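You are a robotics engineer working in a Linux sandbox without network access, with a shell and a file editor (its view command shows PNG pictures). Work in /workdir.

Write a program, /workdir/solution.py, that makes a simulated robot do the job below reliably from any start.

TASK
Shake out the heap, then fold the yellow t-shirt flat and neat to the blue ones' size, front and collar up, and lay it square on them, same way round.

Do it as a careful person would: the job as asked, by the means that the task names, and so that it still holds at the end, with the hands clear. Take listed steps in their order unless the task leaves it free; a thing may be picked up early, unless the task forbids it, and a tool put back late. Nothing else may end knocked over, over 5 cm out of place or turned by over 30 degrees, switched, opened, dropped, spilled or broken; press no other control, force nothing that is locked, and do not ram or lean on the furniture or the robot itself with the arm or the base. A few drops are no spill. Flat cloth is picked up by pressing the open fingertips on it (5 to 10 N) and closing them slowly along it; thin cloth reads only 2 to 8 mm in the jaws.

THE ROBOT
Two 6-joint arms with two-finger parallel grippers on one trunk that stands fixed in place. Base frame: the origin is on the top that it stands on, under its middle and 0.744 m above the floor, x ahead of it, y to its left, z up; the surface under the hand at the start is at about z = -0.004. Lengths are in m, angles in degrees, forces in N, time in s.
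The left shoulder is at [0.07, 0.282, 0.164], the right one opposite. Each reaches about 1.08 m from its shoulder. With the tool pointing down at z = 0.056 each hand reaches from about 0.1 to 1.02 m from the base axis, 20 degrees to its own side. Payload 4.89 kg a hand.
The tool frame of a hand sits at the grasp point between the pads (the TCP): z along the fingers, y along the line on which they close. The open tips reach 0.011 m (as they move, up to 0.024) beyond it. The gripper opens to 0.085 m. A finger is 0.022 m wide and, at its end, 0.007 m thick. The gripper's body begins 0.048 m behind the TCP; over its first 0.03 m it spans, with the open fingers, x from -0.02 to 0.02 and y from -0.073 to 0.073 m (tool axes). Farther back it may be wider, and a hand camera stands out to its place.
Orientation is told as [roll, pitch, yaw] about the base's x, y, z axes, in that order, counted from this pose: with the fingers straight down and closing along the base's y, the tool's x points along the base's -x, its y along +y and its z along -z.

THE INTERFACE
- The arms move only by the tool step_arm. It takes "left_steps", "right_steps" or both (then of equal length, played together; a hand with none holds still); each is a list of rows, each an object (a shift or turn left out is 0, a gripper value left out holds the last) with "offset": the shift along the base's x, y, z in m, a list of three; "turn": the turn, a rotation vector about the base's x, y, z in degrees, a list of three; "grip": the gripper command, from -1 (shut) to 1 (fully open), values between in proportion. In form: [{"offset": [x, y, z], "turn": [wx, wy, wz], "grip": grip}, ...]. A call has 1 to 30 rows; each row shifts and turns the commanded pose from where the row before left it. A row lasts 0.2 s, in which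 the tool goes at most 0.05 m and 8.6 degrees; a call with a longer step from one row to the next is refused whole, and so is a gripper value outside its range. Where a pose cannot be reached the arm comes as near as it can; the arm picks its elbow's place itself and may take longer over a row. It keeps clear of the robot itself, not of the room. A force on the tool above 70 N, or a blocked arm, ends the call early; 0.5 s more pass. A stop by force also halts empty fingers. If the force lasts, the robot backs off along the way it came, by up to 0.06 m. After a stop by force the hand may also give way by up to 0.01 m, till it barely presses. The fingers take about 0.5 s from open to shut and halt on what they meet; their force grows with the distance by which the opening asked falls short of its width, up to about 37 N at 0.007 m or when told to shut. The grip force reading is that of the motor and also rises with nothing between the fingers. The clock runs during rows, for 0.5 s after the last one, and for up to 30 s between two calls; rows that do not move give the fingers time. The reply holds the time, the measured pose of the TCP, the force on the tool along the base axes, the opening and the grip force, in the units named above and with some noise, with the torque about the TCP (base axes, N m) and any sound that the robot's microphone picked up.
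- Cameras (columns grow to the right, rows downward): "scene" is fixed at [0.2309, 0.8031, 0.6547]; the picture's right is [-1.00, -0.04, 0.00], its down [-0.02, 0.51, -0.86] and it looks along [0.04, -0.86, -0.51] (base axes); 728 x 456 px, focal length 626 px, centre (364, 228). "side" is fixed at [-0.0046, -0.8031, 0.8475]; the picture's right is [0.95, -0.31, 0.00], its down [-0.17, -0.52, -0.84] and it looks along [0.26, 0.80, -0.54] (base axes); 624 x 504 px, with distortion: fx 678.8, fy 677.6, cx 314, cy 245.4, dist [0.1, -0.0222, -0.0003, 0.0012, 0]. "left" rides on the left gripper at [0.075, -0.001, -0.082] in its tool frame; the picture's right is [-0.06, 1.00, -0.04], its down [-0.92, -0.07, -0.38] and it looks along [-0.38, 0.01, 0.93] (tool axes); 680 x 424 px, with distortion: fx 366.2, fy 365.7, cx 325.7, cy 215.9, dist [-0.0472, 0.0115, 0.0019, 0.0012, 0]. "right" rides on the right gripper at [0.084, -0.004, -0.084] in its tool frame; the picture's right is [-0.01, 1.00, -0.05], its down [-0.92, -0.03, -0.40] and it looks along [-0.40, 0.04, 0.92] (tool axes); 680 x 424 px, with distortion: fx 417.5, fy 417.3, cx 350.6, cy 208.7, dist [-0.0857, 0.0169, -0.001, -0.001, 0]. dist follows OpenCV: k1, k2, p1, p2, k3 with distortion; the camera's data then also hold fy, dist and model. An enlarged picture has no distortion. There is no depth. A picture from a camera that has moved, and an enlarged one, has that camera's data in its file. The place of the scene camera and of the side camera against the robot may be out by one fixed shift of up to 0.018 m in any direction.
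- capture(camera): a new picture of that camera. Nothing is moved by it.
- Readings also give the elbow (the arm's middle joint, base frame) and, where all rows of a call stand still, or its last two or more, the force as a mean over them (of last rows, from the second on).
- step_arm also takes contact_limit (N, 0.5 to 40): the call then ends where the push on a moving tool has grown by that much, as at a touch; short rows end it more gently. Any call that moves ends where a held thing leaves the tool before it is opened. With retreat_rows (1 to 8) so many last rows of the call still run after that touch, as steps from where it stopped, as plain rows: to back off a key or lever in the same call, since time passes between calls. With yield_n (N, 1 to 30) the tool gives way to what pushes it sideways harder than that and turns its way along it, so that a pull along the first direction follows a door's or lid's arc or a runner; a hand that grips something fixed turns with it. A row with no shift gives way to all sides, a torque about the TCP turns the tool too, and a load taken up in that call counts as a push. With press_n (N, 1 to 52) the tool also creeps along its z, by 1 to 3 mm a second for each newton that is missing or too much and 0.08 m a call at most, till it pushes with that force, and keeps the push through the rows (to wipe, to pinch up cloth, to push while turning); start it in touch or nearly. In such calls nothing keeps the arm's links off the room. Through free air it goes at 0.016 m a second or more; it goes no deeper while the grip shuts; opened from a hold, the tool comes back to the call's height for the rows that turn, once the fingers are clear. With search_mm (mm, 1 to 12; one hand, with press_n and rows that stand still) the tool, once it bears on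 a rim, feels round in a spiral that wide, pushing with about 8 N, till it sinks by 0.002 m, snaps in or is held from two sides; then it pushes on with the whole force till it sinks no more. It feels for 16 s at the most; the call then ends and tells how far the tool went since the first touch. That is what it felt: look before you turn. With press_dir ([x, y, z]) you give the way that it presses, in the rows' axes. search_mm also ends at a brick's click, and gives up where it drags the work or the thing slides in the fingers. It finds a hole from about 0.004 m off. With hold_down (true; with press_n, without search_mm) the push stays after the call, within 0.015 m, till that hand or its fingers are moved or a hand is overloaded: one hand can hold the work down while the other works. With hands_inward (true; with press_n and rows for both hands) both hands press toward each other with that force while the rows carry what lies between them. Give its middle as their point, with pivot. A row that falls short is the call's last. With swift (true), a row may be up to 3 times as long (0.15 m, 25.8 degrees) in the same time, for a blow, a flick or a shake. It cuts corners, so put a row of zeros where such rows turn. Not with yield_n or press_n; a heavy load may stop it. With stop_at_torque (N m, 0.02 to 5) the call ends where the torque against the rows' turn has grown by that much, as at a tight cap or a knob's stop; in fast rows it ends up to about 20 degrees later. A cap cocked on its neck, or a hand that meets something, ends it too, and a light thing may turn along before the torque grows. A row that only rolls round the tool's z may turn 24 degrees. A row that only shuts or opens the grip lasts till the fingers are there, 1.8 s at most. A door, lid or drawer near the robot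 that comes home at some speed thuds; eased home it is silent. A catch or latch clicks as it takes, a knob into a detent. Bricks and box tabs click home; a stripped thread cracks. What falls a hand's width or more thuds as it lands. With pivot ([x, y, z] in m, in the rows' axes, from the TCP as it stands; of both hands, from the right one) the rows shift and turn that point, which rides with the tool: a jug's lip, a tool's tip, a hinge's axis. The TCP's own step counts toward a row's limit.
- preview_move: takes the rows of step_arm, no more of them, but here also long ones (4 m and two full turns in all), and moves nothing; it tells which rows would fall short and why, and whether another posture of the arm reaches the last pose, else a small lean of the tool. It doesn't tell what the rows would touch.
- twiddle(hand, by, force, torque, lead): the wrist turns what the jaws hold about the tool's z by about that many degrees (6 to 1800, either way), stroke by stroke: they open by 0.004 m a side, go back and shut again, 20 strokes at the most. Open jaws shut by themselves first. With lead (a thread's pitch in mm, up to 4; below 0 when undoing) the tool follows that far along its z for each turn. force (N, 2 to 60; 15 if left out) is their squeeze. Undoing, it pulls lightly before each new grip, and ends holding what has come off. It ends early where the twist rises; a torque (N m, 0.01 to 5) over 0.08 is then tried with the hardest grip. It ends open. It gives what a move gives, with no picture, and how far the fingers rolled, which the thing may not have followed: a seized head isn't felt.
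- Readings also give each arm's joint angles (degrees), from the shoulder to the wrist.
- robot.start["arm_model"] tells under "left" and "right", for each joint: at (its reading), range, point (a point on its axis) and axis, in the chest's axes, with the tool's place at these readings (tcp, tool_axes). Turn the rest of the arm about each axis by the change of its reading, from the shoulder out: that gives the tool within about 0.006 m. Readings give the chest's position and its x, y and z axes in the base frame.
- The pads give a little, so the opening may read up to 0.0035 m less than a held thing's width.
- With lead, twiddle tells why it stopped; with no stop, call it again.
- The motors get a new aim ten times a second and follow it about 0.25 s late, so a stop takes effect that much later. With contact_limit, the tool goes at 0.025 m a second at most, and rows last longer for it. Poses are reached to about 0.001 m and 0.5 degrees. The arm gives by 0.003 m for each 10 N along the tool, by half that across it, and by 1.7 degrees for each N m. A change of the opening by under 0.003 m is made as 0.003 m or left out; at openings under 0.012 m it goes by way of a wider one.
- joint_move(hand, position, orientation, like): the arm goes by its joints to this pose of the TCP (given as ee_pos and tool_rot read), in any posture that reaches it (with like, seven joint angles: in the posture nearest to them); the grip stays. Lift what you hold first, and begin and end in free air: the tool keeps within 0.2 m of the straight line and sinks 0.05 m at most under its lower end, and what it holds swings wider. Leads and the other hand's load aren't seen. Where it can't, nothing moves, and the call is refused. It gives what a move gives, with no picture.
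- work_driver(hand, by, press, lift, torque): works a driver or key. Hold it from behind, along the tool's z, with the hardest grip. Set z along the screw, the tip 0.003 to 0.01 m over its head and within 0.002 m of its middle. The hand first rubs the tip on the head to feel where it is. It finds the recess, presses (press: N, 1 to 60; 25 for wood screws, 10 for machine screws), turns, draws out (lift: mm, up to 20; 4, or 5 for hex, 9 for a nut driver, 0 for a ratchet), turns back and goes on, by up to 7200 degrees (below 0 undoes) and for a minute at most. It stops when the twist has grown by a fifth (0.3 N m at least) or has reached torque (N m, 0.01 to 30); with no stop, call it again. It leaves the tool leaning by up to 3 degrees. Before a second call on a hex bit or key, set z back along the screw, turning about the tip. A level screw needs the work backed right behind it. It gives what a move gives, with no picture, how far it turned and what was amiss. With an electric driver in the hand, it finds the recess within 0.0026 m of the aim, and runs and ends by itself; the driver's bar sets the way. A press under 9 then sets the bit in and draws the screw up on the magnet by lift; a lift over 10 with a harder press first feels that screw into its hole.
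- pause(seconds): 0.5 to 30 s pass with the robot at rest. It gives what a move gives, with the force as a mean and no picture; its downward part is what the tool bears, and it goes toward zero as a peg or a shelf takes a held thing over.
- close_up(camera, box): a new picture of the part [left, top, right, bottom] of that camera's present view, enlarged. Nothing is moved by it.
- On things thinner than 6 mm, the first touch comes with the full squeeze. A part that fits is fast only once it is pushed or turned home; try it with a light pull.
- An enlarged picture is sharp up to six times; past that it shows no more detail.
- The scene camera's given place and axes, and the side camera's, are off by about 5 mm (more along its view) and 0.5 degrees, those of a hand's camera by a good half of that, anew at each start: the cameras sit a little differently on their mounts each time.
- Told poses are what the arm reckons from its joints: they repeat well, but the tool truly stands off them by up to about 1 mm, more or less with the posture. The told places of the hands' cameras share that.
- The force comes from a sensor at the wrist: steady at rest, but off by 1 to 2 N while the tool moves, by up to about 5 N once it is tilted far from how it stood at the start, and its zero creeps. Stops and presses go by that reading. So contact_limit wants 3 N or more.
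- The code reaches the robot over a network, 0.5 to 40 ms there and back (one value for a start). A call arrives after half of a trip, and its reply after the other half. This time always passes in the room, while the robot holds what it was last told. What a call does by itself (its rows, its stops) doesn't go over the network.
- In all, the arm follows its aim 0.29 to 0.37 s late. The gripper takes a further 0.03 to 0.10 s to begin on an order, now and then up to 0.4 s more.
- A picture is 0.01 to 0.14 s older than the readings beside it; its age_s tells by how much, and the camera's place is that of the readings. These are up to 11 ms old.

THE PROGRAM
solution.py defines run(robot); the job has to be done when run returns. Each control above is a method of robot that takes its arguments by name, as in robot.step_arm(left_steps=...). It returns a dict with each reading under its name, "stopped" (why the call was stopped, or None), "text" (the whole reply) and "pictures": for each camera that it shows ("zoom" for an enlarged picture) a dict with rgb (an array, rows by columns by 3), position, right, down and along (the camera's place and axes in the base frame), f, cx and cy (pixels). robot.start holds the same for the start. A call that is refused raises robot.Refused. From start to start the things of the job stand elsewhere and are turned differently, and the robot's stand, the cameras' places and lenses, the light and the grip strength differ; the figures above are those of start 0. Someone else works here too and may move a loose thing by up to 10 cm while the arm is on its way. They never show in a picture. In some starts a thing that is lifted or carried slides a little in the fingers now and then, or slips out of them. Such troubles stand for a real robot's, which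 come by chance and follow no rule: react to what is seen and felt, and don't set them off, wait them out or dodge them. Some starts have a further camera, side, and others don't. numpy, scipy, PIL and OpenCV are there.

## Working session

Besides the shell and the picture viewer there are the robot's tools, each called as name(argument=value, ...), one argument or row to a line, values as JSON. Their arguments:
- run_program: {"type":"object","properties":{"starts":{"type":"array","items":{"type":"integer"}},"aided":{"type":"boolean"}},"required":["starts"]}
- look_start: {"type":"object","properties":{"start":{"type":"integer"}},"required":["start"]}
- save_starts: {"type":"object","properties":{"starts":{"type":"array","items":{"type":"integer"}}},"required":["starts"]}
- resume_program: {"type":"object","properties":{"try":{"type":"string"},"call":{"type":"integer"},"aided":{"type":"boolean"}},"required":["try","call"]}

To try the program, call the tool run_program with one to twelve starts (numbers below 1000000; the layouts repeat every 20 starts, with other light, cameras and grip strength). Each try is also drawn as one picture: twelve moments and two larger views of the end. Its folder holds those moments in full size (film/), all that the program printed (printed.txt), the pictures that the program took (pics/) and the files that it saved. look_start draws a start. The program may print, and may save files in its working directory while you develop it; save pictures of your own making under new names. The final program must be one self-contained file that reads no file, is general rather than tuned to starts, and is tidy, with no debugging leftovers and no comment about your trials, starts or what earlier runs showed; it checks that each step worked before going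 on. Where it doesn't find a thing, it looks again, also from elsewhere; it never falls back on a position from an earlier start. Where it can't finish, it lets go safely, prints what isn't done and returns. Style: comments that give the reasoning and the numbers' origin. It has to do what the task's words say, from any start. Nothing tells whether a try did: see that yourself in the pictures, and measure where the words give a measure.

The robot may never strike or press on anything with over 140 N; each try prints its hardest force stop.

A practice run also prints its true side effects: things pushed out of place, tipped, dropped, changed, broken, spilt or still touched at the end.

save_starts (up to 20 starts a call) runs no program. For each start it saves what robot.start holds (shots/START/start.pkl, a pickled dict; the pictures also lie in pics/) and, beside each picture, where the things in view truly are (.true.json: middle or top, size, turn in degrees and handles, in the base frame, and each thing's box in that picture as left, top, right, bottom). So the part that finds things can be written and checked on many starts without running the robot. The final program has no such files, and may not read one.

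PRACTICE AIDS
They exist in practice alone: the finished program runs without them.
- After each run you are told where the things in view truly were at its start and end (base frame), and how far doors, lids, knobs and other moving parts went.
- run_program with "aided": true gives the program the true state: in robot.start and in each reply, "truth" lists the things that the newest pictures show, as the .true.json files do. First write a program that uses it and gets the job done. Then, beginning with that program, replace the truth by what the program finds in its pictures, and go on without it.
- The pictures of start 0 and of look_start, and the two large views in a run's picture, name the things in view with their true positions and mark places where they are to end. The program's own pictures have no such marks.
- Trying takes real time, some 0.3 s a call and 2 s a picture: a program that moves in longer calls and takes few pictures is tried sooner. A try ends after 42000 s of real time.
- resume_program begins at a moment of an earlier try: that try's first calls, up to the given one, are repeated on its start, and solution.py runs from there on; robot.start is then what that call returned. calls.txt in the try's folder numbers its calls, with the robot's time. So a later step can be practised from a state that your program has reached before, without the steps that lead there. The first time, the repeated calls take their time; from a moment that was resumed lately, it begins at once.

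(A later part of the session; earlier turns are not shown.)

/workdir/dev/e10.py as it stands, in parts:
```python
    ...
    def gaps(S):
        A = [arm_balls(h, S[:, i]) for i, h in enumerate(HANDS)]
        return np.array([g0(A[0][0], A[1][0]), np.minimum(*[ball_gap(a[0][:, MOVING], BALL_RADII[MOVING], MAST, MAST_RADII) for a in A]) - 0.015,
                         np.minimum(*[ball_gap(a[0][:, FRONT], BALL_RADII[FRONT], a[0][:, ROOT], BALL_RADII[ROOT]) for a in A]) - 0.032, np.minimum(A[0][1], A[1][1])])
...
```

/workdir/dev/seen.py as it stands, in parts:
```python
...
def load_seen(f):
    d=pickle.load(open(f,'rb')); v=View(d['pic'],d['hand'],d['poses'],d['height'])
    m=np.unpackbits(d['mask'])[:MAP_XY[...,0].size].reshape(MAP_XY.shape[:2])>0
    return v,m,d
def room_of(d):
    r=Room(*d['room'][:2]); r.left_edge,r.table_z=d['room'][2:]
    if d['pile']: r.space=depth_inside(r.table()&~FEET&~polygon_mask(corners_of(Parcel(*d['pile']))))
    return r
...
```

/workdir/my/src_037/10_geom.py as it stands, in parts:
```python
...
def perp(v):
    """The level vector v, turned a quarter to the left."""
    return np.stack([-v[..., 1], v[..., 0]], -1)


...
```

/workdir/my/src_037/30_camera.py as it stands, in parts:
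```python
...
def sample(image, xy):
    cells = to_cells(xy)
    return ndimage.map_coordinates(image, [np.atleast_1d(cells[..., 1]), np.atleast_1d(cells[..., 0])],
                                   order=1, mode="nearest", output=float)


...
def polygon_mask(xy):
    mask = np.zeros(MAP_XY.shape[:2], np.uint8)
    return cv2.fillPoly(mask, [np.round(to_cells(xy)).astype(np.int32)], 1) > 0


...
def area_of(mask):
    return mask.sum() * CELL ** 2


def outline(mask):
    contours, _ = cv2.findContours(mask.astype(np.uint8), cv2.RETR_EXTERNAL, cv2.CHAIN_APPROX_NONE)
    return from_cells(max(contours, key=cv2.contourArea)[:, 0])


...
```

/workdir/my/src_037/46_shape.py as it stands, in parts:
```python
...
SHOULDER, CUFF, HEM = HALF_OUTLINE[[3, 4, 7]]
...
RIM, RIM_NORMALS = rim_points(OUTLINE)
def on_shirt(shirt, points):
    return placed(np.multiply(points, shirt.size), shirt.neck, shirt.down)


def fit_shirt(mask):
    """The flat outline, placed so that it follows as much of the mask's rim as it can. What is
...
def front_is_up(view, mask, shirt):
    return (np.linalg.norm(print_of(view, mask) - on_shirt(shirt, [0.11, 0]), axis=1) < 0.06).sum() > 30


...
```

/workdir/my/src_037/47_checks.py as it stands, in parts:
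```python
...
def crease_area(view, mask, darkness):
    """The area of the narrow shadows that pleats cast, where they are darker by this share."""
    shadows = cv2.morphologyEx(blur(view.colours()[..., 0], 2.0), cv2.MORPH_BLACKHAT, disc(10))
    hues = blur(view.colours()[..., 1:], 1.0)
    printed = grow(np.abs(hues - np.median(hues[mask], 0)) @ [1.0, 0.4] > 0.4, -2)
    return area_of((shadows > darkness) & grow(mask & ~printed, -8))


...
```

View /workdir/my/m.png

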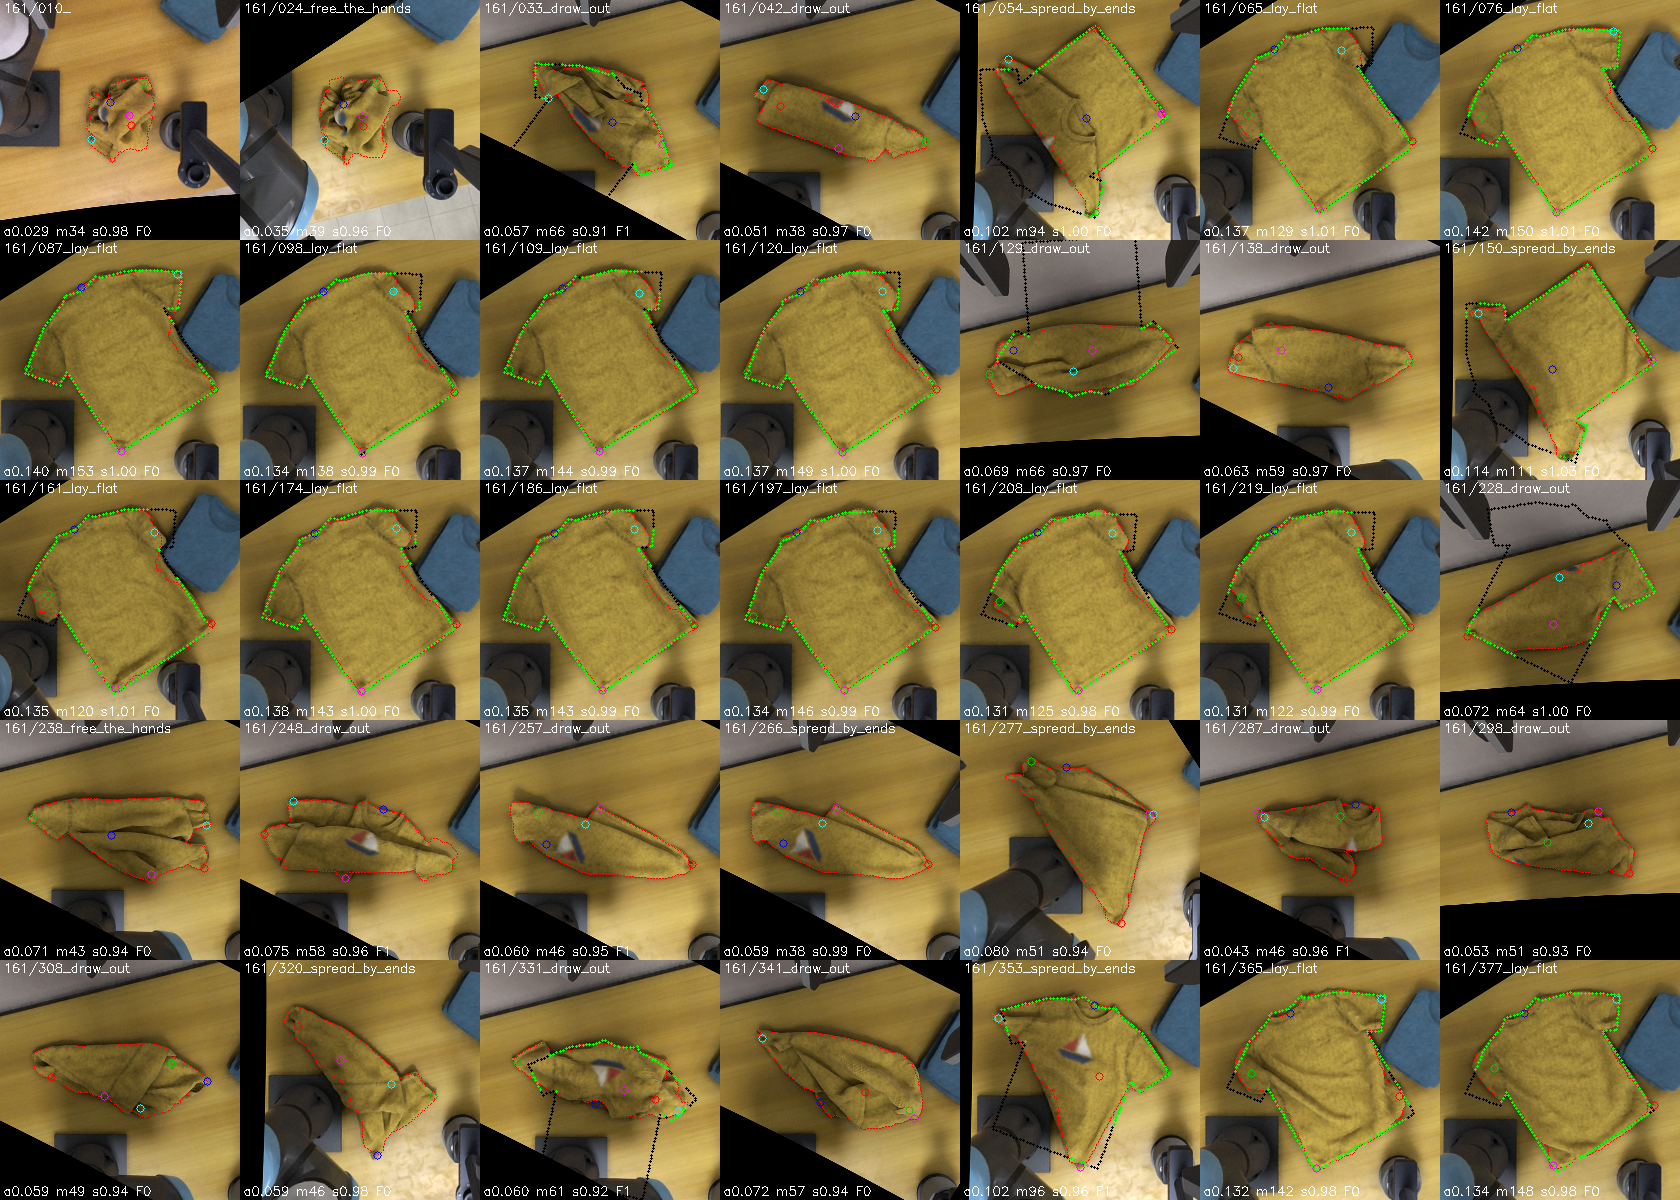

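```bash
cd /workdir && python3 dev/seen.py 2 0.3 2.2 runs/037_start161/seen_{076,087,109,174}*yellow*; cat > dev/t72.py <<'EOF'
# why each known lay was refused
exec(open('/workdir/dev/seen.py').read().split("if __name__")[0])
for run in sys.argv[1:]:
  for f in sorted(glob.glob(f'{run}/seen_*yellow_lay_flat*')):
    v,m,d=load_seen(f); s=fit_shirt(m)
    body=np.abs(RIM[:,1])<HEM[1]+0.001; across=(outline(m)-s.neck)@perp(s.down)
    seamless=polygon_mask(on_shirt(s,[[0.03,-0.11],[0.03,0.11],[0.39,0.11],[0.39,-0.11]]))
    i=np.flatnonzero(body)[np.abs(s.gaps[body]).argmax()]
    print(f[-40:],f'a{area_of(m):.3f} F{int(front_is_up(v,m,s))} match {s.matched[body].mean():.2f} gap {s.gaps[i]*1000:.0f} at {RIM[i]} space {sample(room_of(d).space,on_shirt(s,RIM[i]))[0]*1000:.0f} sleeve {min(across.max(),-across.min()):.3f} crease {crease_area(v,m&seamless,0.2)*1e4:.0f}')
EOF
python3 dev/t72.py runs/037_start*
```

```text
37_start161/seen_065_yellow_lay_flat.pkl a0.137 F0 match 1.00 gap 8 at [0.17  0.155] space 14 sleeve 0.195 crease 0
37_start161/seen_076_yellow_lay_flat.pkl a0.142 F0 match 0.92 gap -30 at [0.27  0.155] space -5 sleeve 0.214 crease 0
37_start161/seen_087_yellow_lay_flat.pkl a0.140 F0 match 0.88 gap -27 at [0.25  0.155] space -13 sleeve 0.242 crease 0
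37_start161/seen_098_yellow_lay_flat.pkl a0.134 F0 match 0.88 gap -28 at [0.26  0.155] space -15 sleeve 0.193 crease 0
37_start161/seen_109_yellow_lay_flat.pkl a0.137 F0 match 0.89 gap -26 at [0.26  0.155] space -9 sleeve 0.202 crease 0
37_start161/seen_120_yellow_lay_flat.pkl a0.137 F0 match 0.91 gap -29 at [0.26  0.155] space -14 sleeve 0.212 crease 0
37_start161/seen_161_yellow_lay_flat.pkl a0.135 F0 match 0.93 gap -26 at [0.21  0.155] space -5 sleeve 0.188 crease 0
37_start161/seen_174_yellow_lay_flat.pkl a0.138 F0 match 0.92 gap -30 at [0.24  0.155] space -7 sleeve 0.201 crease 0
37_start161/seen_186_yellow_lay_flat.pkl a0.135 F0 match 0.89 gap -34 at [0.29  0.155] space -11 sleeve 0.201 crease 1
37_start161/seen_197_yellow_lay_flat.pkl a0.134 F0 match 0.90 gap -30 at [0.27  0.155] space -16 sleeve 0.201 crease 0
37_start161/seen_208_yellow_lay_flat.pkl a0.131 F0 match 0.92 gap -27 at [0.27  0.155] space -11 sleeve 0.197 crease 0
37_start161/seen_219_yellow_lay_flat.pkl a0.131 F0 match 0.92 gap -25 at [0.27  0.155] space -8 sleeve 0.190 crease 0
37_start161/seen_365_yellow_lay_flat.pkl a0.132 F0 match 0.93 gap -28 at [0.42  0.155] space 78 sleeve 0.204 crease 24
37_start161/seen_377_yellow_lay_flat.pkl a0.134 F0 match 0.97 gap -16 at [0.42  0.155] space 66 sleeve 0.192 crease 0
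37_start168/seen_091_yellow_lay_flat.pkl a0.138 F0 match 0.71 gap -41 at [ 0.027 -0.134] space 122 sleeve 0.241 crease 31
37_start168/seen_104_yellow_lay_flat.pkl a0.140 F0 match 1.00 gap 11 at [ 0.164 -0.155] space 135 sleeve 0.188 crease 0
37_start168/seen_115_yellow_lay_flat.pkl a0.143 F0 match 0.91 gap -26 at [-0.008 -0.052] space -6 sleeve 0.188 crease 0
37_start168/seen_127_yellow_lay_flat.pkl a0.142 F0 match 1.00 gap -9 at [0.029 0.139] space 99 sleeve 0.185 crease 7
37_start168/seen_269_yellow_lay_flat.pkl a0.146 F0 match 0.99 gap -14 at [ 0.027 -0.134] space 18 sleeve 0.226 crease 0
37_start169/seen_062_yellow_lay_flat.pkl a0.144 F0 match 1.00 gap 15 at [0.41  0.155] space 155 sleeve 0.239 crease 0
37_start169/seen_215_yellow_lay_flat.pkl a0.141 F0 match 0.99 gap -15 at [ 0.024 -0.124] space 78 sleeve 0.181 crease 0
37_start169/seen_226_yellow_lay_flat.pkl a0.142 F0 match 1.00 gap 13 at [ 0.164 -0.155] space 173 sleeve 0.185 crease 0
37_start169/seen_237_yellow_lay_flat.pkl a0.138 F0 match 1.00 gap 11 at [ 0.164 -0.155] space 168 sleeve 0.180 crease 0
37_start169/seen_248_yellow_lay_flat.pkl a0.144 F0 match 1.00 gap 12 at [ 0.164 -0.155] space 177 sleeve 0.211 crease 0
37_start171/seen_099_yellow_lay_flat.pkl a0.141 F0 match 1.00 gap -13 at [-0.01   0.049] space 141 sleeve 0.197 crease 3
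37_start171/seen_242_yellow_lay_flat.pkl a0.134 F0 match 0.94 gap -53 at [ 0.037 -0.151] space 164 sleeve 0.167 crease 2
37_start171/seen_253_yellow_lay_flat.pkl a0.144 F0 match 1.00 gap 12 at [ 0.164 -0.155] space 87 sleeve 0.200 crease 0
37_start175/seen_064_yellow_lay_flat.pkl a0.134 F1 match 1.00 gap -12 at [ 0.422 -0.043] space 182 sleeve 0.178 crease 0
37_start175/seen_076_yellow_lay_flat.pkl a0.135 F0 match 0.97 gap -32 at [0.04  0.156] space 139 sleeve 0.175 crease 23
37_start175/seen_088_yellow_lay_flat.pkl a0.136 F0 match 0.97 gap -28 at [0.04  0.156] space 147 sleeve 0.191 crease 6
37_start175/seen_101_yellow_lay_flat.pkl a0.136 F0 match 0.97 gap -28 at [0.04  0.156] space 140 sleeve 0.183 crease 5
37_start175/seen_113_yellow_lay_flat.pkl a0.135 F0 match 0.98 gap -21 at [0.04  0.156] space 144 sleeve 0.185 crease 3
37_start175/seen_266_yellow_lay_flat.pkl a0.135 F0 match 1.00 gap 14 at [ 0.164 -0.155] space 210 sleeve 0.197 crease 0
37_start178/seen_062_yellow_lay_flat.pkl a0.139 F0 match 1.00 gap 10 at [ 0.164 -0.155] space 171 sleeve 0.195 crease 0
37_start178/seen_197_yellow_lay_flat.pkl a0.143 F0 match 1.00 gap -12 at [0.025 0.13 ] space 128 sleeve 0.205 crease 0
37_start184/seen_102_yellow_lay_flat.pkl a0.139 F1 match 1.00 gap 10 at [0.004 0.064] space 155 sleeve 0.195 crease 0
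37_start184/seen_113_yellow_lay_flat.pkl a0.139 F0 match 1.00 gap -9 at [-0.007  0.04 ] space 97 sleeve 0.181 crease 14
37_start184/seen_125_yellow_lay_flat.pkl a0.141 F0 match 1.00 gap 8 at [0.17  0.155] space 138 sleeve 0.195 crease 0
37_start184/seen_249_yellow_lay_flat.pkl a0.141 F0 match 1.00 gap 14 at [ 0.164 -0.155] space 224 sleeve 0.217 crease 0
37_start185/seen_184_yellow_lay_flat.pkl a0.142 F1 match 1.00 gap 14 at [ 0.164 -0.155] space 163 sleeve 0.210 crease 2
37_start185/seen_196_yellow_lay_flat.pkl a0.148 F0 match 1.00 gap -11 at [0.019 0.111] space 71 sleeve 0.241 crease 0
37_start187/seen_095_yellow_lay_flat.pkl a0.154 F0 match 1.00 gap 15 at [0.04  0.156] space 173 sleeve 0.232 crease 0
37_start187/seen_212_yellow_lay_flat.pkl a0.142 F0 match 0.92 gap -24 at [ 0.422 -0.153] space 70 sleeve 0.198 crease 0
37_start187/seen_222_yellow_lay_flat.pkl a0.147 F0 match 0.86 gap 23 at [0.4   0.155] space 147 sleeve 0.207 crease 0
37_start187/seen_233_yellow_lay_flat.pkl a0.150 F0 match 1.00 gap 13 at [ 0.164 -0.155] space 192 sleeve 0.216 crease 0
37_start190/seen_068_yellow_lay_flat.pkl a0.137 F1 match 0.95 gap -22 at [ 0.422 -0.153] space 57 sleeve 0.212 crease 1
37_start190/seen_079_yellow_lay_flat.pkl a0.143 F0 match 1.00 gap -12 at [0.42  0.155] space 144 sleeve 0.236 crease 9
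37_start190/seen_222_yellow_lay_flat.pkl a0.136 F1 match 1.00 gap 12 at [ 0.164 -0.155] space 228 sleeve 0.204 crease 0
37_start190/seen_233_yellow_lay_flat.pkl a0.144 F0 match 1.00 gap 12 at [0.41  0.155] space 192 sleeve 0.233 crease 15
37_start190/seen_244_yellow_lay_flat.pkl a0.145 F0 match 1.00 gap -13 at [0.022 0.121] space 190 sleeve 0.240 crease 0
37_start193/seen_058_yellow_lay_flat.pkl a0.114 F1 match 0.55 gap -119 at [ 0.422 -0.153] space -11 sleeve 0.168 crease 15
37_start193/seen_100_yellow_lay_flat.pkl a0.146 F0 match 1.00 gap -14 at [0.019 0.111] space 135 sleeve 0.214 crease 1
37_start193/seen_225_yellow_lay_flat.pkl a0.143 F0 match 1.00 gap -9 at [ 0.422 -0.153] space 51 sleeve 0.208 crease 0
37_start196/seen_064_yellow_lay_flat.pkl a0.135 F0 match 0.98 gap 20 at [ 0.164 -0.155] space 178 sleeve 0.193 crease 2
37_start196/seen_076_yellow_lay_flat.pkl a0.135 F0 match 0.98 gap 25 at [ 0.164 -0.155] space 180 sleeve 0.197 crease 0
37_start196/seen_089_yellow_lay_flat.pkl a0.133 F0 match 0.99 gap 19 at [ 0.164 -0.155] space 178 sleeve 0.188 crease 0
37_start196/seen_430_yellow_lay_flat.pkl a0.135 F0 match 0.94 gap -21 at [ 0.422 -0.153] space 3 sleeve 0.197 crease 0
37_start196/seen_441_yellow_lay_flat.pkl a0.136 F0 match 0.99 gap -13 at [ 0.384 -0.155] space 82 sleeve 0.192 crease 0
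```

View /workdir/my/m.png

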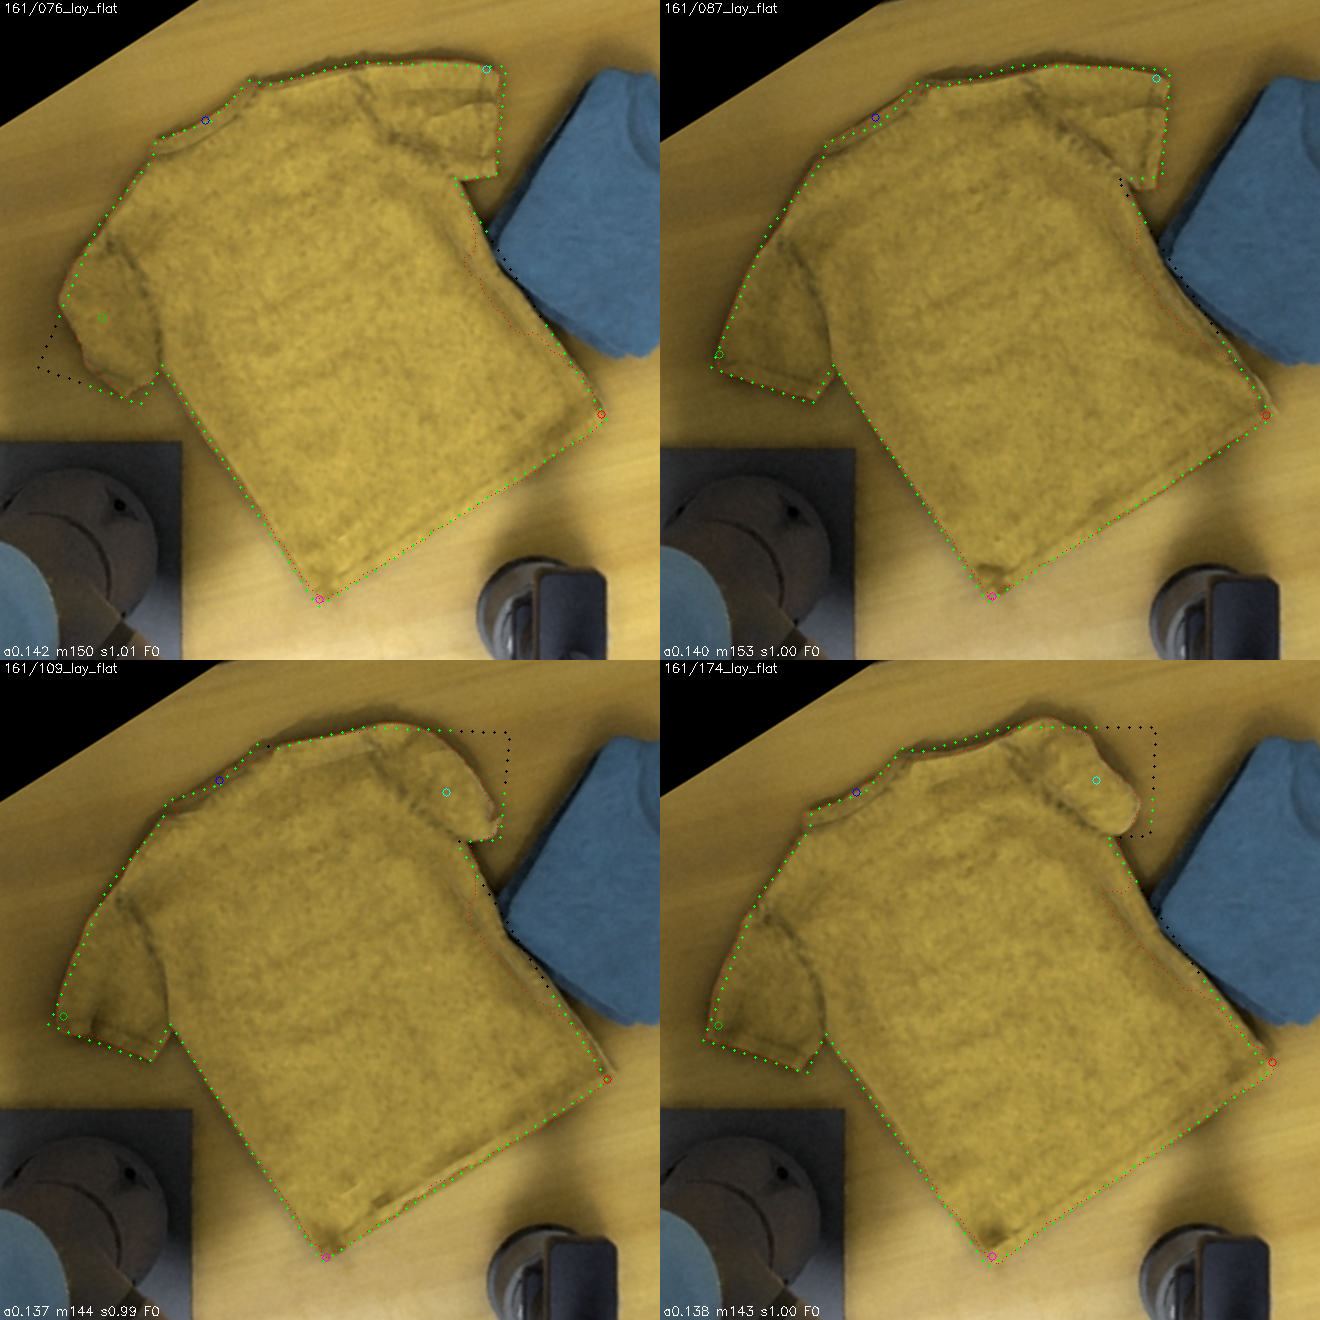

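```bash
cd /workdir && ls runs/037_start196/seen_*yellow* | wc -l; python3 dev/seen.py 7 0.32 0.75 $(ls runs/037_start196/seen_*yellow* | awk -F'seen_' '{n=substr($2,1,3)+0; if(n>=155 && n<=441) print}'); grep -E '>>|==|!!' runs/037_start196/log.txt | awk -F'#' '{n=$2+0; if(n>=150 && n<=441) print}' | grep -v best_lay | cut -c1-140 | head -120
```

```text
40
[ 2071  341.1 #156] == pat None cpu 0.0
[ 2074  343.6 #161] == stack None cpu 0.8
[ 2076  344.8 #163] == crease_area 0.0 cpu 0.0
[ 2076  344.8 #163] == folded_square [[0.203, -0.206], [-0.156, -0.988], 0.214, 0.184] cpu 0.0
[ 2076  344.8 #163] == find_collar [0.19, -0.305] cpu 0.0
[ 2076  344.8 #163] == check_on_pile None cpu 0.1
[ 2076  344.8 #163] >> free_the_hands
[ 2076  344.8 #163] == let_go None cpu 0.0
[ 2076  344.8 #163] == free_the_hands [0.0, 0.0] cpu 0.0
[ 2078  346.3 #165] >> draw_out [0.0, 0.0] 0.04
[ 2183  358.5 #172] == pinch False cpu 0.1
[ 2183  358.5 #172] !! draw_out Missed()
[ 2186  360.1 #174] >> draw_out [0.0, 0.0] 0.04
[ 2242  368.2 #179] == pinch True cpu 0.0
[ 2262  377.4 #183] == draw_out [0.0, 1.0] cpu 0.1
[ 2270  383.4 #187] >> draw_out [0.0, 1.0] 0.028
[ 2345  392.7 #194] == pinch False cpu 0.0
[ 2345  392.7 #194] !! draw_out Missed()
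[ 2352  394.4 #196] >> draw_out [0.0, 1.0] 0.028
[ 2411  401.6 #201] == pinch True cpu 0.0
[ 2490  409.4 #204] == draw_out [0.5, -0.866] cpu 0.7
[ 2493  411.4 #206] >> spread_by_ends [0.5, -0.866]
[ 2523  416.7 #209] == pinch True cpu 0.0
[ 2560  420.5 #211] == pull_taut 0.459 cpu 0.0
[ 2631  427.7 #215] == spread_by_ends [1.0, -0.017] cpu 0.2
[ 2637  430.7 #217] >> draw_out [1.0, -0.017] 0.028
[ 2672  437.0 #220] == pinch True cpu 0.0
[ 2761  448.2 #224] == draw_out [0.0, 1.0] cpu 0.2
[ 2765  451.5 #228] >> draw_out [0.0, 1.0] 0.028
[ 2800  458.8 #232] == pinch True cpu 0.0
[ 2883  468.3 #236] == draw_out [0.5, -0.866] cpu 0.2
[ 2887  471.1 #238] >> spread_by_ends [0.5, -0.866]
[ 2927  478.8 #242] == pinch True cpu 0.0
[ 2969  482.7 #244] == pull_taut 0.462 cpu 0.0
[ 3040  491.5 #248] == spread_by_ends [1.0, -0.017] cpu 0.2
[ 3043  493.6 #250] == ready_to_fold False cpu 0.0
[ 3043  493.6 #250] >> draw_out [1.0, -0.017] 0.028
[ 3068  499.2 #253] == pinch True cpu 0.0
[ 3146  508.4 #257] == draw_out [0.5, -0.866] cpu 0.2
[ 3149  511.1 #259] >> draw_out [0.5, -0.866] 0.028
[ 3200  518.4 #263] == pinch True cpu 0.0
[ 3298  529.3 #267] == draw_out [0.259, -0.966] cpu 0.2
[ 3301  532.2 #269] >> spread_by_ends [0.259, -0.966]
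[ 3352  540.4 #274] == pinch True cpu 0.0
[ 3392  544.4 #276] == pull_taut 0.477 cpu 0.0
[ 3457  551.7 #280] == spread_by_ends [1.0, -0.017] cpu 0.3
[ 3460  554.2 #282] >> draw_out [1.0, -0.017] 0.028
[ 3498  561.3 #287] == pinch True cpu 0.0
[ 3580  570.5 #291] == draw_out [0.5, -0.866] cpu 0.2
[ 3583  572.6 #293] >> draw_out [0.5, -0.866] 0.028
[ 3624  579.5 #298] == pinch True cpu 0.0
[ 3717  588.7 #302] == draw_out [0.259, -0.966] cpu 0.2
[ 3720  590.8 #304] >> spread_by_ends [0.259, -0.966]
[ 3780  597.7 #309] == pinch True cpu 0.0
[ 3816  602.0 #311] == pull_taut 0.461 cpu 0.0
[ 3867  609.1 #315] == spread_by_ends [1.0, -0.017] cpu 0.2
[ 3873  612.0 #317] >> draw_out [1.0, -0.017] 0.028
[ 3903  620.0 #322] == pinch True cpu 0.0
[ 3961  629.0 #326] == draw_out [0.259, -0.966] cpu 0.2
[ 3964  632.0 #328] >> draw_out [0.259, -0.966] 0.028
[ 3999  639.7 #333] == pinch True cpu 0.0
[ 4057  650.0 #337] == draw_out [-0.0, -1.0] cpu 0.2
[ 4060  652.6 #339] >> spread_by_ends [-0.0, -1.0]
[ 4087  660.7 #344] == pinch True cpu 0.0
[ 4111  664.5 #346] == pull_taut 0.47 cpu 0.0
[ 4158  671.8 #350] == spread_by_ends [1.0, -0.017] cpu 0.3
[ 4163  674.9 #352] >> draw_out [1.0, -0.017] 0.028
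[ 4183  682.1 #356] == pinch True cpu 0.0
[ 4264  692.0 #360] == draw_out [0.0, 1.0] cpu 0.2
[ 4267  694.6 #362] >> draw_out [0.0, 1.0] 0.028
[ 4302  702.6 #366] == pinch True cpu 0.0
[ 4372  713.0 #370] == draw_out [0.259, -0.966] cpu 0.2
[ 4376  716.0 #372] >> spread_by_ends [0.259, -0.966]
[ 4410  724.0 #377] == pinch True cpu 0.0
[ 4440  728.3 #379] == pull_taut 0.455 cpu 0.0
[ 4490  735.3 #383] == spread_by_ends [1.0, -0.017] cpu 0.3
[ 4490  735.3 #383] >> free_the_hands
[ 4492  736.3 #384] == let_go None cpu 0.0
[ 4492  736.3 #384] == free_the_hands [0.0, 0.0] cpu 0.0
[ 4494  738.0 #386] >> draw_out [0.0, 0.0] 0.04
[ 4522  745.3 #391] == pinch True cpu 0.0
[ 4613  754.5 #395] == draw_out [-0.0, -1.0] cpu 0.3
[ 4616  757.2 #397] >> draw_out [-0.0, -1.0] 0.028
[ 4645  764.4 #400] == pinch True cpu 0.0
[ 4717  774.2 #404] == draw_out [0.0, 1.0] cpu 0.3
[ 4719  775.9 #406] >> spread_by_ends [0.0, 1.0]
[ 4763  784.0 #411] == pinch True cpu 0.0
[ 4803  789.2 #413] == pull_taut 0.521 cpu 0.0
[ 4867  797.7 #417] == spread_by_ends [1.0, -0.017] cpu 0.3
[ 4870  800.9 #419] == ready_to_fold False cpu 0.0
[ 4870  800.9 #419] >> lay_flat [[0.299, 0.226], [0.78, -0.626], 0.98, '<(168,)>', '<(168,)>'] False True
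[ 4892  808.0 #422] == pinch True cpu 0.0
[ 4972  813.6 #424] == pull_taut 0.279 cpu 0.0
[ 5091  821.0 #428] == lay_flat [0.0, 1.0] cpu 0.2
[ 5095  823.6 #430] == ready_to_fold False cpu 0.0
[ 5095  823.6 #430] >> lay_flat [[0.403, 0.315], [0.098, -0.995], 0.98, '<(168,)>', '<(168,)>'] True True
[ 5129  831.6 #433] == pinch True cpu 0.0
[ 5160  835.8 #435] == pull_taut 0.265 cpu 0.0
[ 5213  845.2 #439] == lay_flat [-0.0, -1.0] cpu 0.2
[ 5216  848.2 #441] == crease_area 0.0 cpu 0.0
[ 5216  848.2 #441] == ready_to_fold True cpu 0.2
[ 5216  848.2 #441] >> fold [[0.429, 0.351], [-0.025, -1.0], 0.995, '<(168,)>', '<(168,)>']
```

View /workdir/my/m.png

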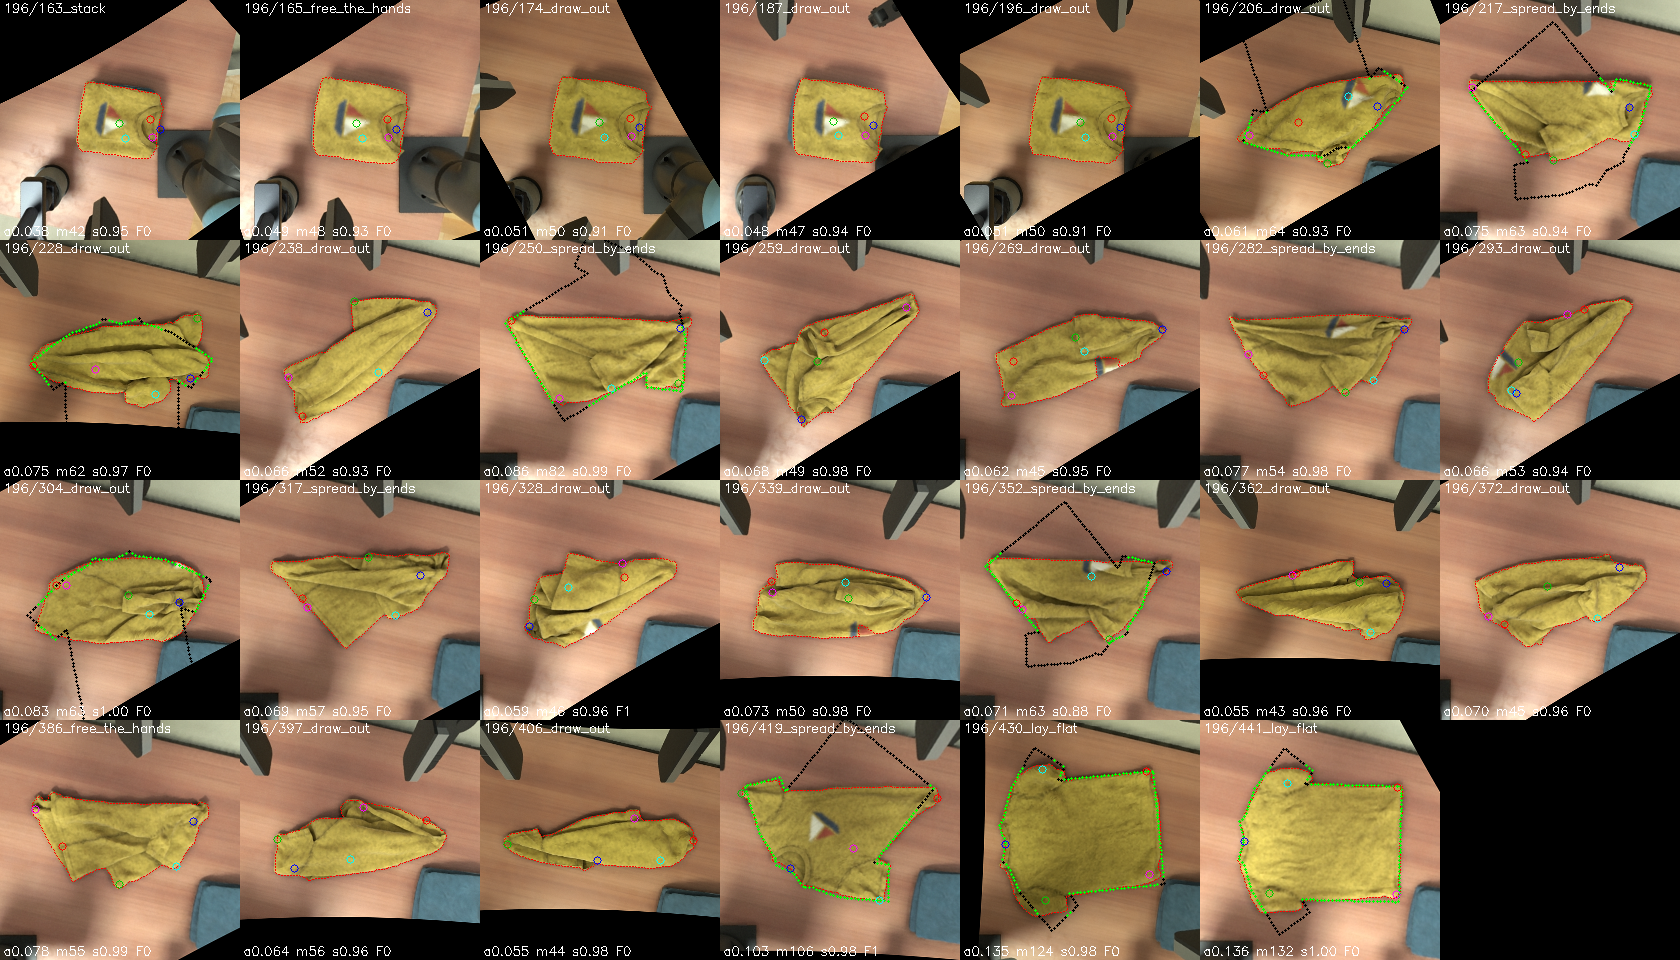

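```bash
cd /workdir && sel() { ls runs/037_start$1/seen_*yellow* | awk -F'seen_' -v a=$2 -v b=$3 '{n=substr($2,1,3)+0; if(n>=a && n<=b) print}'; }; python3 dev/seen.py 7 0.32 0.75 $(sel 185 20 184) $(sel 168 20 91) $(sel 184 20 102) $(sel 171 20 99)
```

```text
(no output)
```

View /workdir/my/m.png

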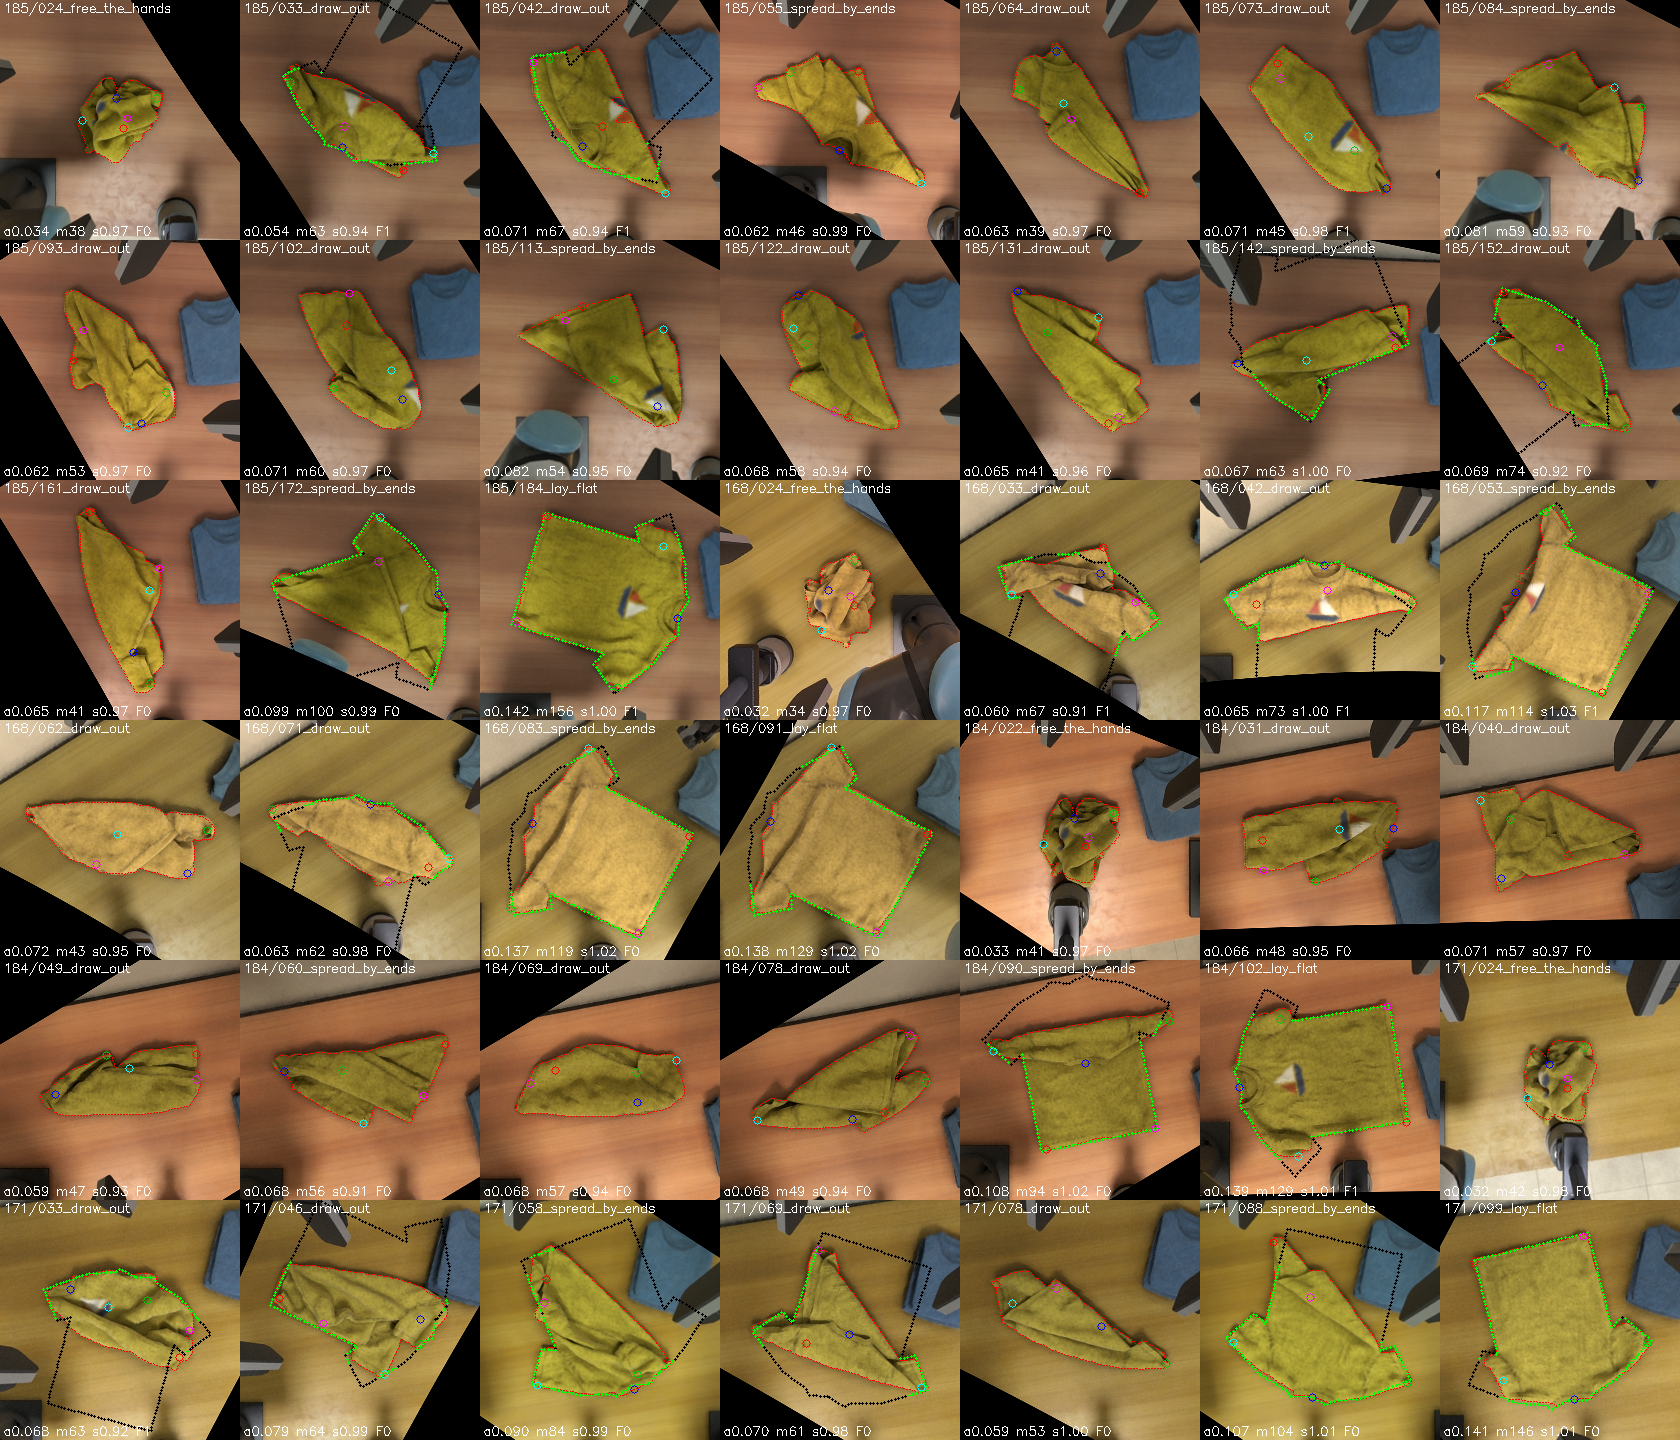

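```bash
cd /workdir && python3 dev/t70.py runs/036_start* runs/037_start*; python3 dev/t68.py runs/037_start{168,169,171,175,178}
```

```text
140     1  -124    -0    14   -11     4     3    26   112   -10     9    20     1     2     2    -4     1   -11    -4    69   -69    71   -56
142     1   -93    -4    11    -9    -1     1    25    43    -5    -4     2     1    -1    -2     2    14     8   -18    67   -67    69   -67
143     1     9    -6   -16    -7    -2    -3    34    90   -18    -5     5     1     2     1     3    13     7    -7    65   -68    65   -69
144    -1   -46   -15   -28   -15    14   -12    23    99   -25    -2    15    -2    -7   -12     4     5    -6    -7   -72    64   -57    63
145    -1    16    11    -5    -3   -25    21    72    86     9    22    30     4    -1    -2     9    23    21    -2    70   -75    70   -76
146    -1   -26    -1    -4    -2    14   -10    61    84   -15   -10    -5    -2     1     5    -0     8    -3    -2    68   -70    70   -69
148    -1   -50     0    -8     2    -6    -6    58   102    -3     2     8    -2    -3    -7    -2    17    12   -16    65   -75    67   -74
152    -1   -22    -6     4   -16     9    29    35   135   -10    18    29     3     5     4    10    19    10     1    67   -68    69   -68
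154    -1  -148    -8    -9    -9     2     5    56    83   -19   -16    -8     0    -1    -3     4    20     5    -4    61   -70    61   -68
157     1   -90    11    13     8    -4     8    49    72     1     0    11    -5     1    10     1     4    -2   -13    72   -70    74   -62
159     1   -79    -4    14   -10    -2    -4    33   108   -16    -3    13    -2     0     4     5    12     1    -2    68   -71    69   -57
168     1   -52    -4    -2   -11    -4    -9    35    88   -17    -6     5    -1    -6   -10     5    17     7     2    66   -70    68   -71
168    -1   -49     2    -1    -7    -2   -12    63    96    -1    -2     2    -3    -5    -7    -3     6     0    -9    72   -71    73   -72
169     1   -47    10    -4   -22   -20    11    44   118     2    14    26    -4   -10   -10     4    16     3     2    72   -76    74   -75
169     1   -52     8    21   -10    -8     8    68   140    -5     9    33     5     5     5     1    17     7    -6    73   -72    75   -70
171     1   -32     3   -13     2    -4    -0    53    73    -1     6     1    -2     3     6     2    25     9   -14    67   -71    67   -70
171     1   -34    -9    17   -18     4     0    21    49   -14   -17   -23    -5     0     0    -1    16     1    -7    66   -65    66   -67
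175     1     2    10   -11    -3     7     3    67    89     4     9    10    -3    -1     1    -5    10     3   -17    74   -73    75   -73
175     1  -152    -7    15    -5     1   -14    30   107   -15    -6    12    -1     1    -4     4    12     8     1   -67    66   -62    67
178     1   -62     6    -3   -11    -4   -10    75    93    -3     4     9    -4    -7   -10     2    18     6    -7    72   -71    73   -70
178     1   -67    -1     6    -7    -8    -3    18    62    -8    -6    -6    -2    -1    -5     5    12    -1    -3    65   -72    67   -70
184    -1   -40    -4   -18    -7     3    -7    25   120   -10    12    26    -3    -7    -8    -1    11    -1     0   -67    68   -63    68
184     1   -38     1     2   -22     3    -3    51   127    -4    13    27    -2    -2     1    -4     9    -8   -11   -74    65   -67    70
185     1     2     5    -7   -17     1   -11    21    66    -1     9    17    -5    -8    -9    -6     8    -1   -10    74   -68    74   -68
187     1   -10     4     7   -10   -17     4    63    95    -7     6    11    -1    -5    -8    -2    17    -1    -8    70   -67    72   -64
187     1   -17    13    -4     1    -1     8    40    97    -5     7    16    -0     0     3    -6     9    -3   -15    76   -71    77   -67
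190    -1   -90    10     7    -4     1    16    69   135     5    15    23    -1    -1     5     3    11     3   -11    74   -74    81   -67
190     1   -92     6     4     2    -9     7    33    59     2     7     6    -2     4     1    -8    12    -2   -23    72   -68    76   -65
193     1   -82     5    -4     9   -10     2    16    71     2     9     7    -4     1     5    -7    10    -4   -14    73   -71    75   -65
193     1   -84    10    -9   -13   -10   -13    52   116     1    14    22     1    -3    -4    -3     8    -5   -12    75   -73    78   -69
196     1    -4    11   -13     5   -26    17    58    47     9     6     2    -0    -2    -3    -2     6     5   -19    78   -76    77   -76
    first  turn    dW neck0 dneck  hem0  dhem  gap0  gap1 Wfold  Wmid  Wcol mfold  mmid  mcol    lo    hi neckx  hemx    l0    r0    l1    r1
avg     0   -53     2    -1    -7    -3     1    44    92    -6     4    11    -1    -1    -2     0    12     2    -8    52   -53    54   -51
std     1    42     7    11     8     9    10    18    26     9     9    13     2     4     6     4     6     7     7    47    46    45    46
```

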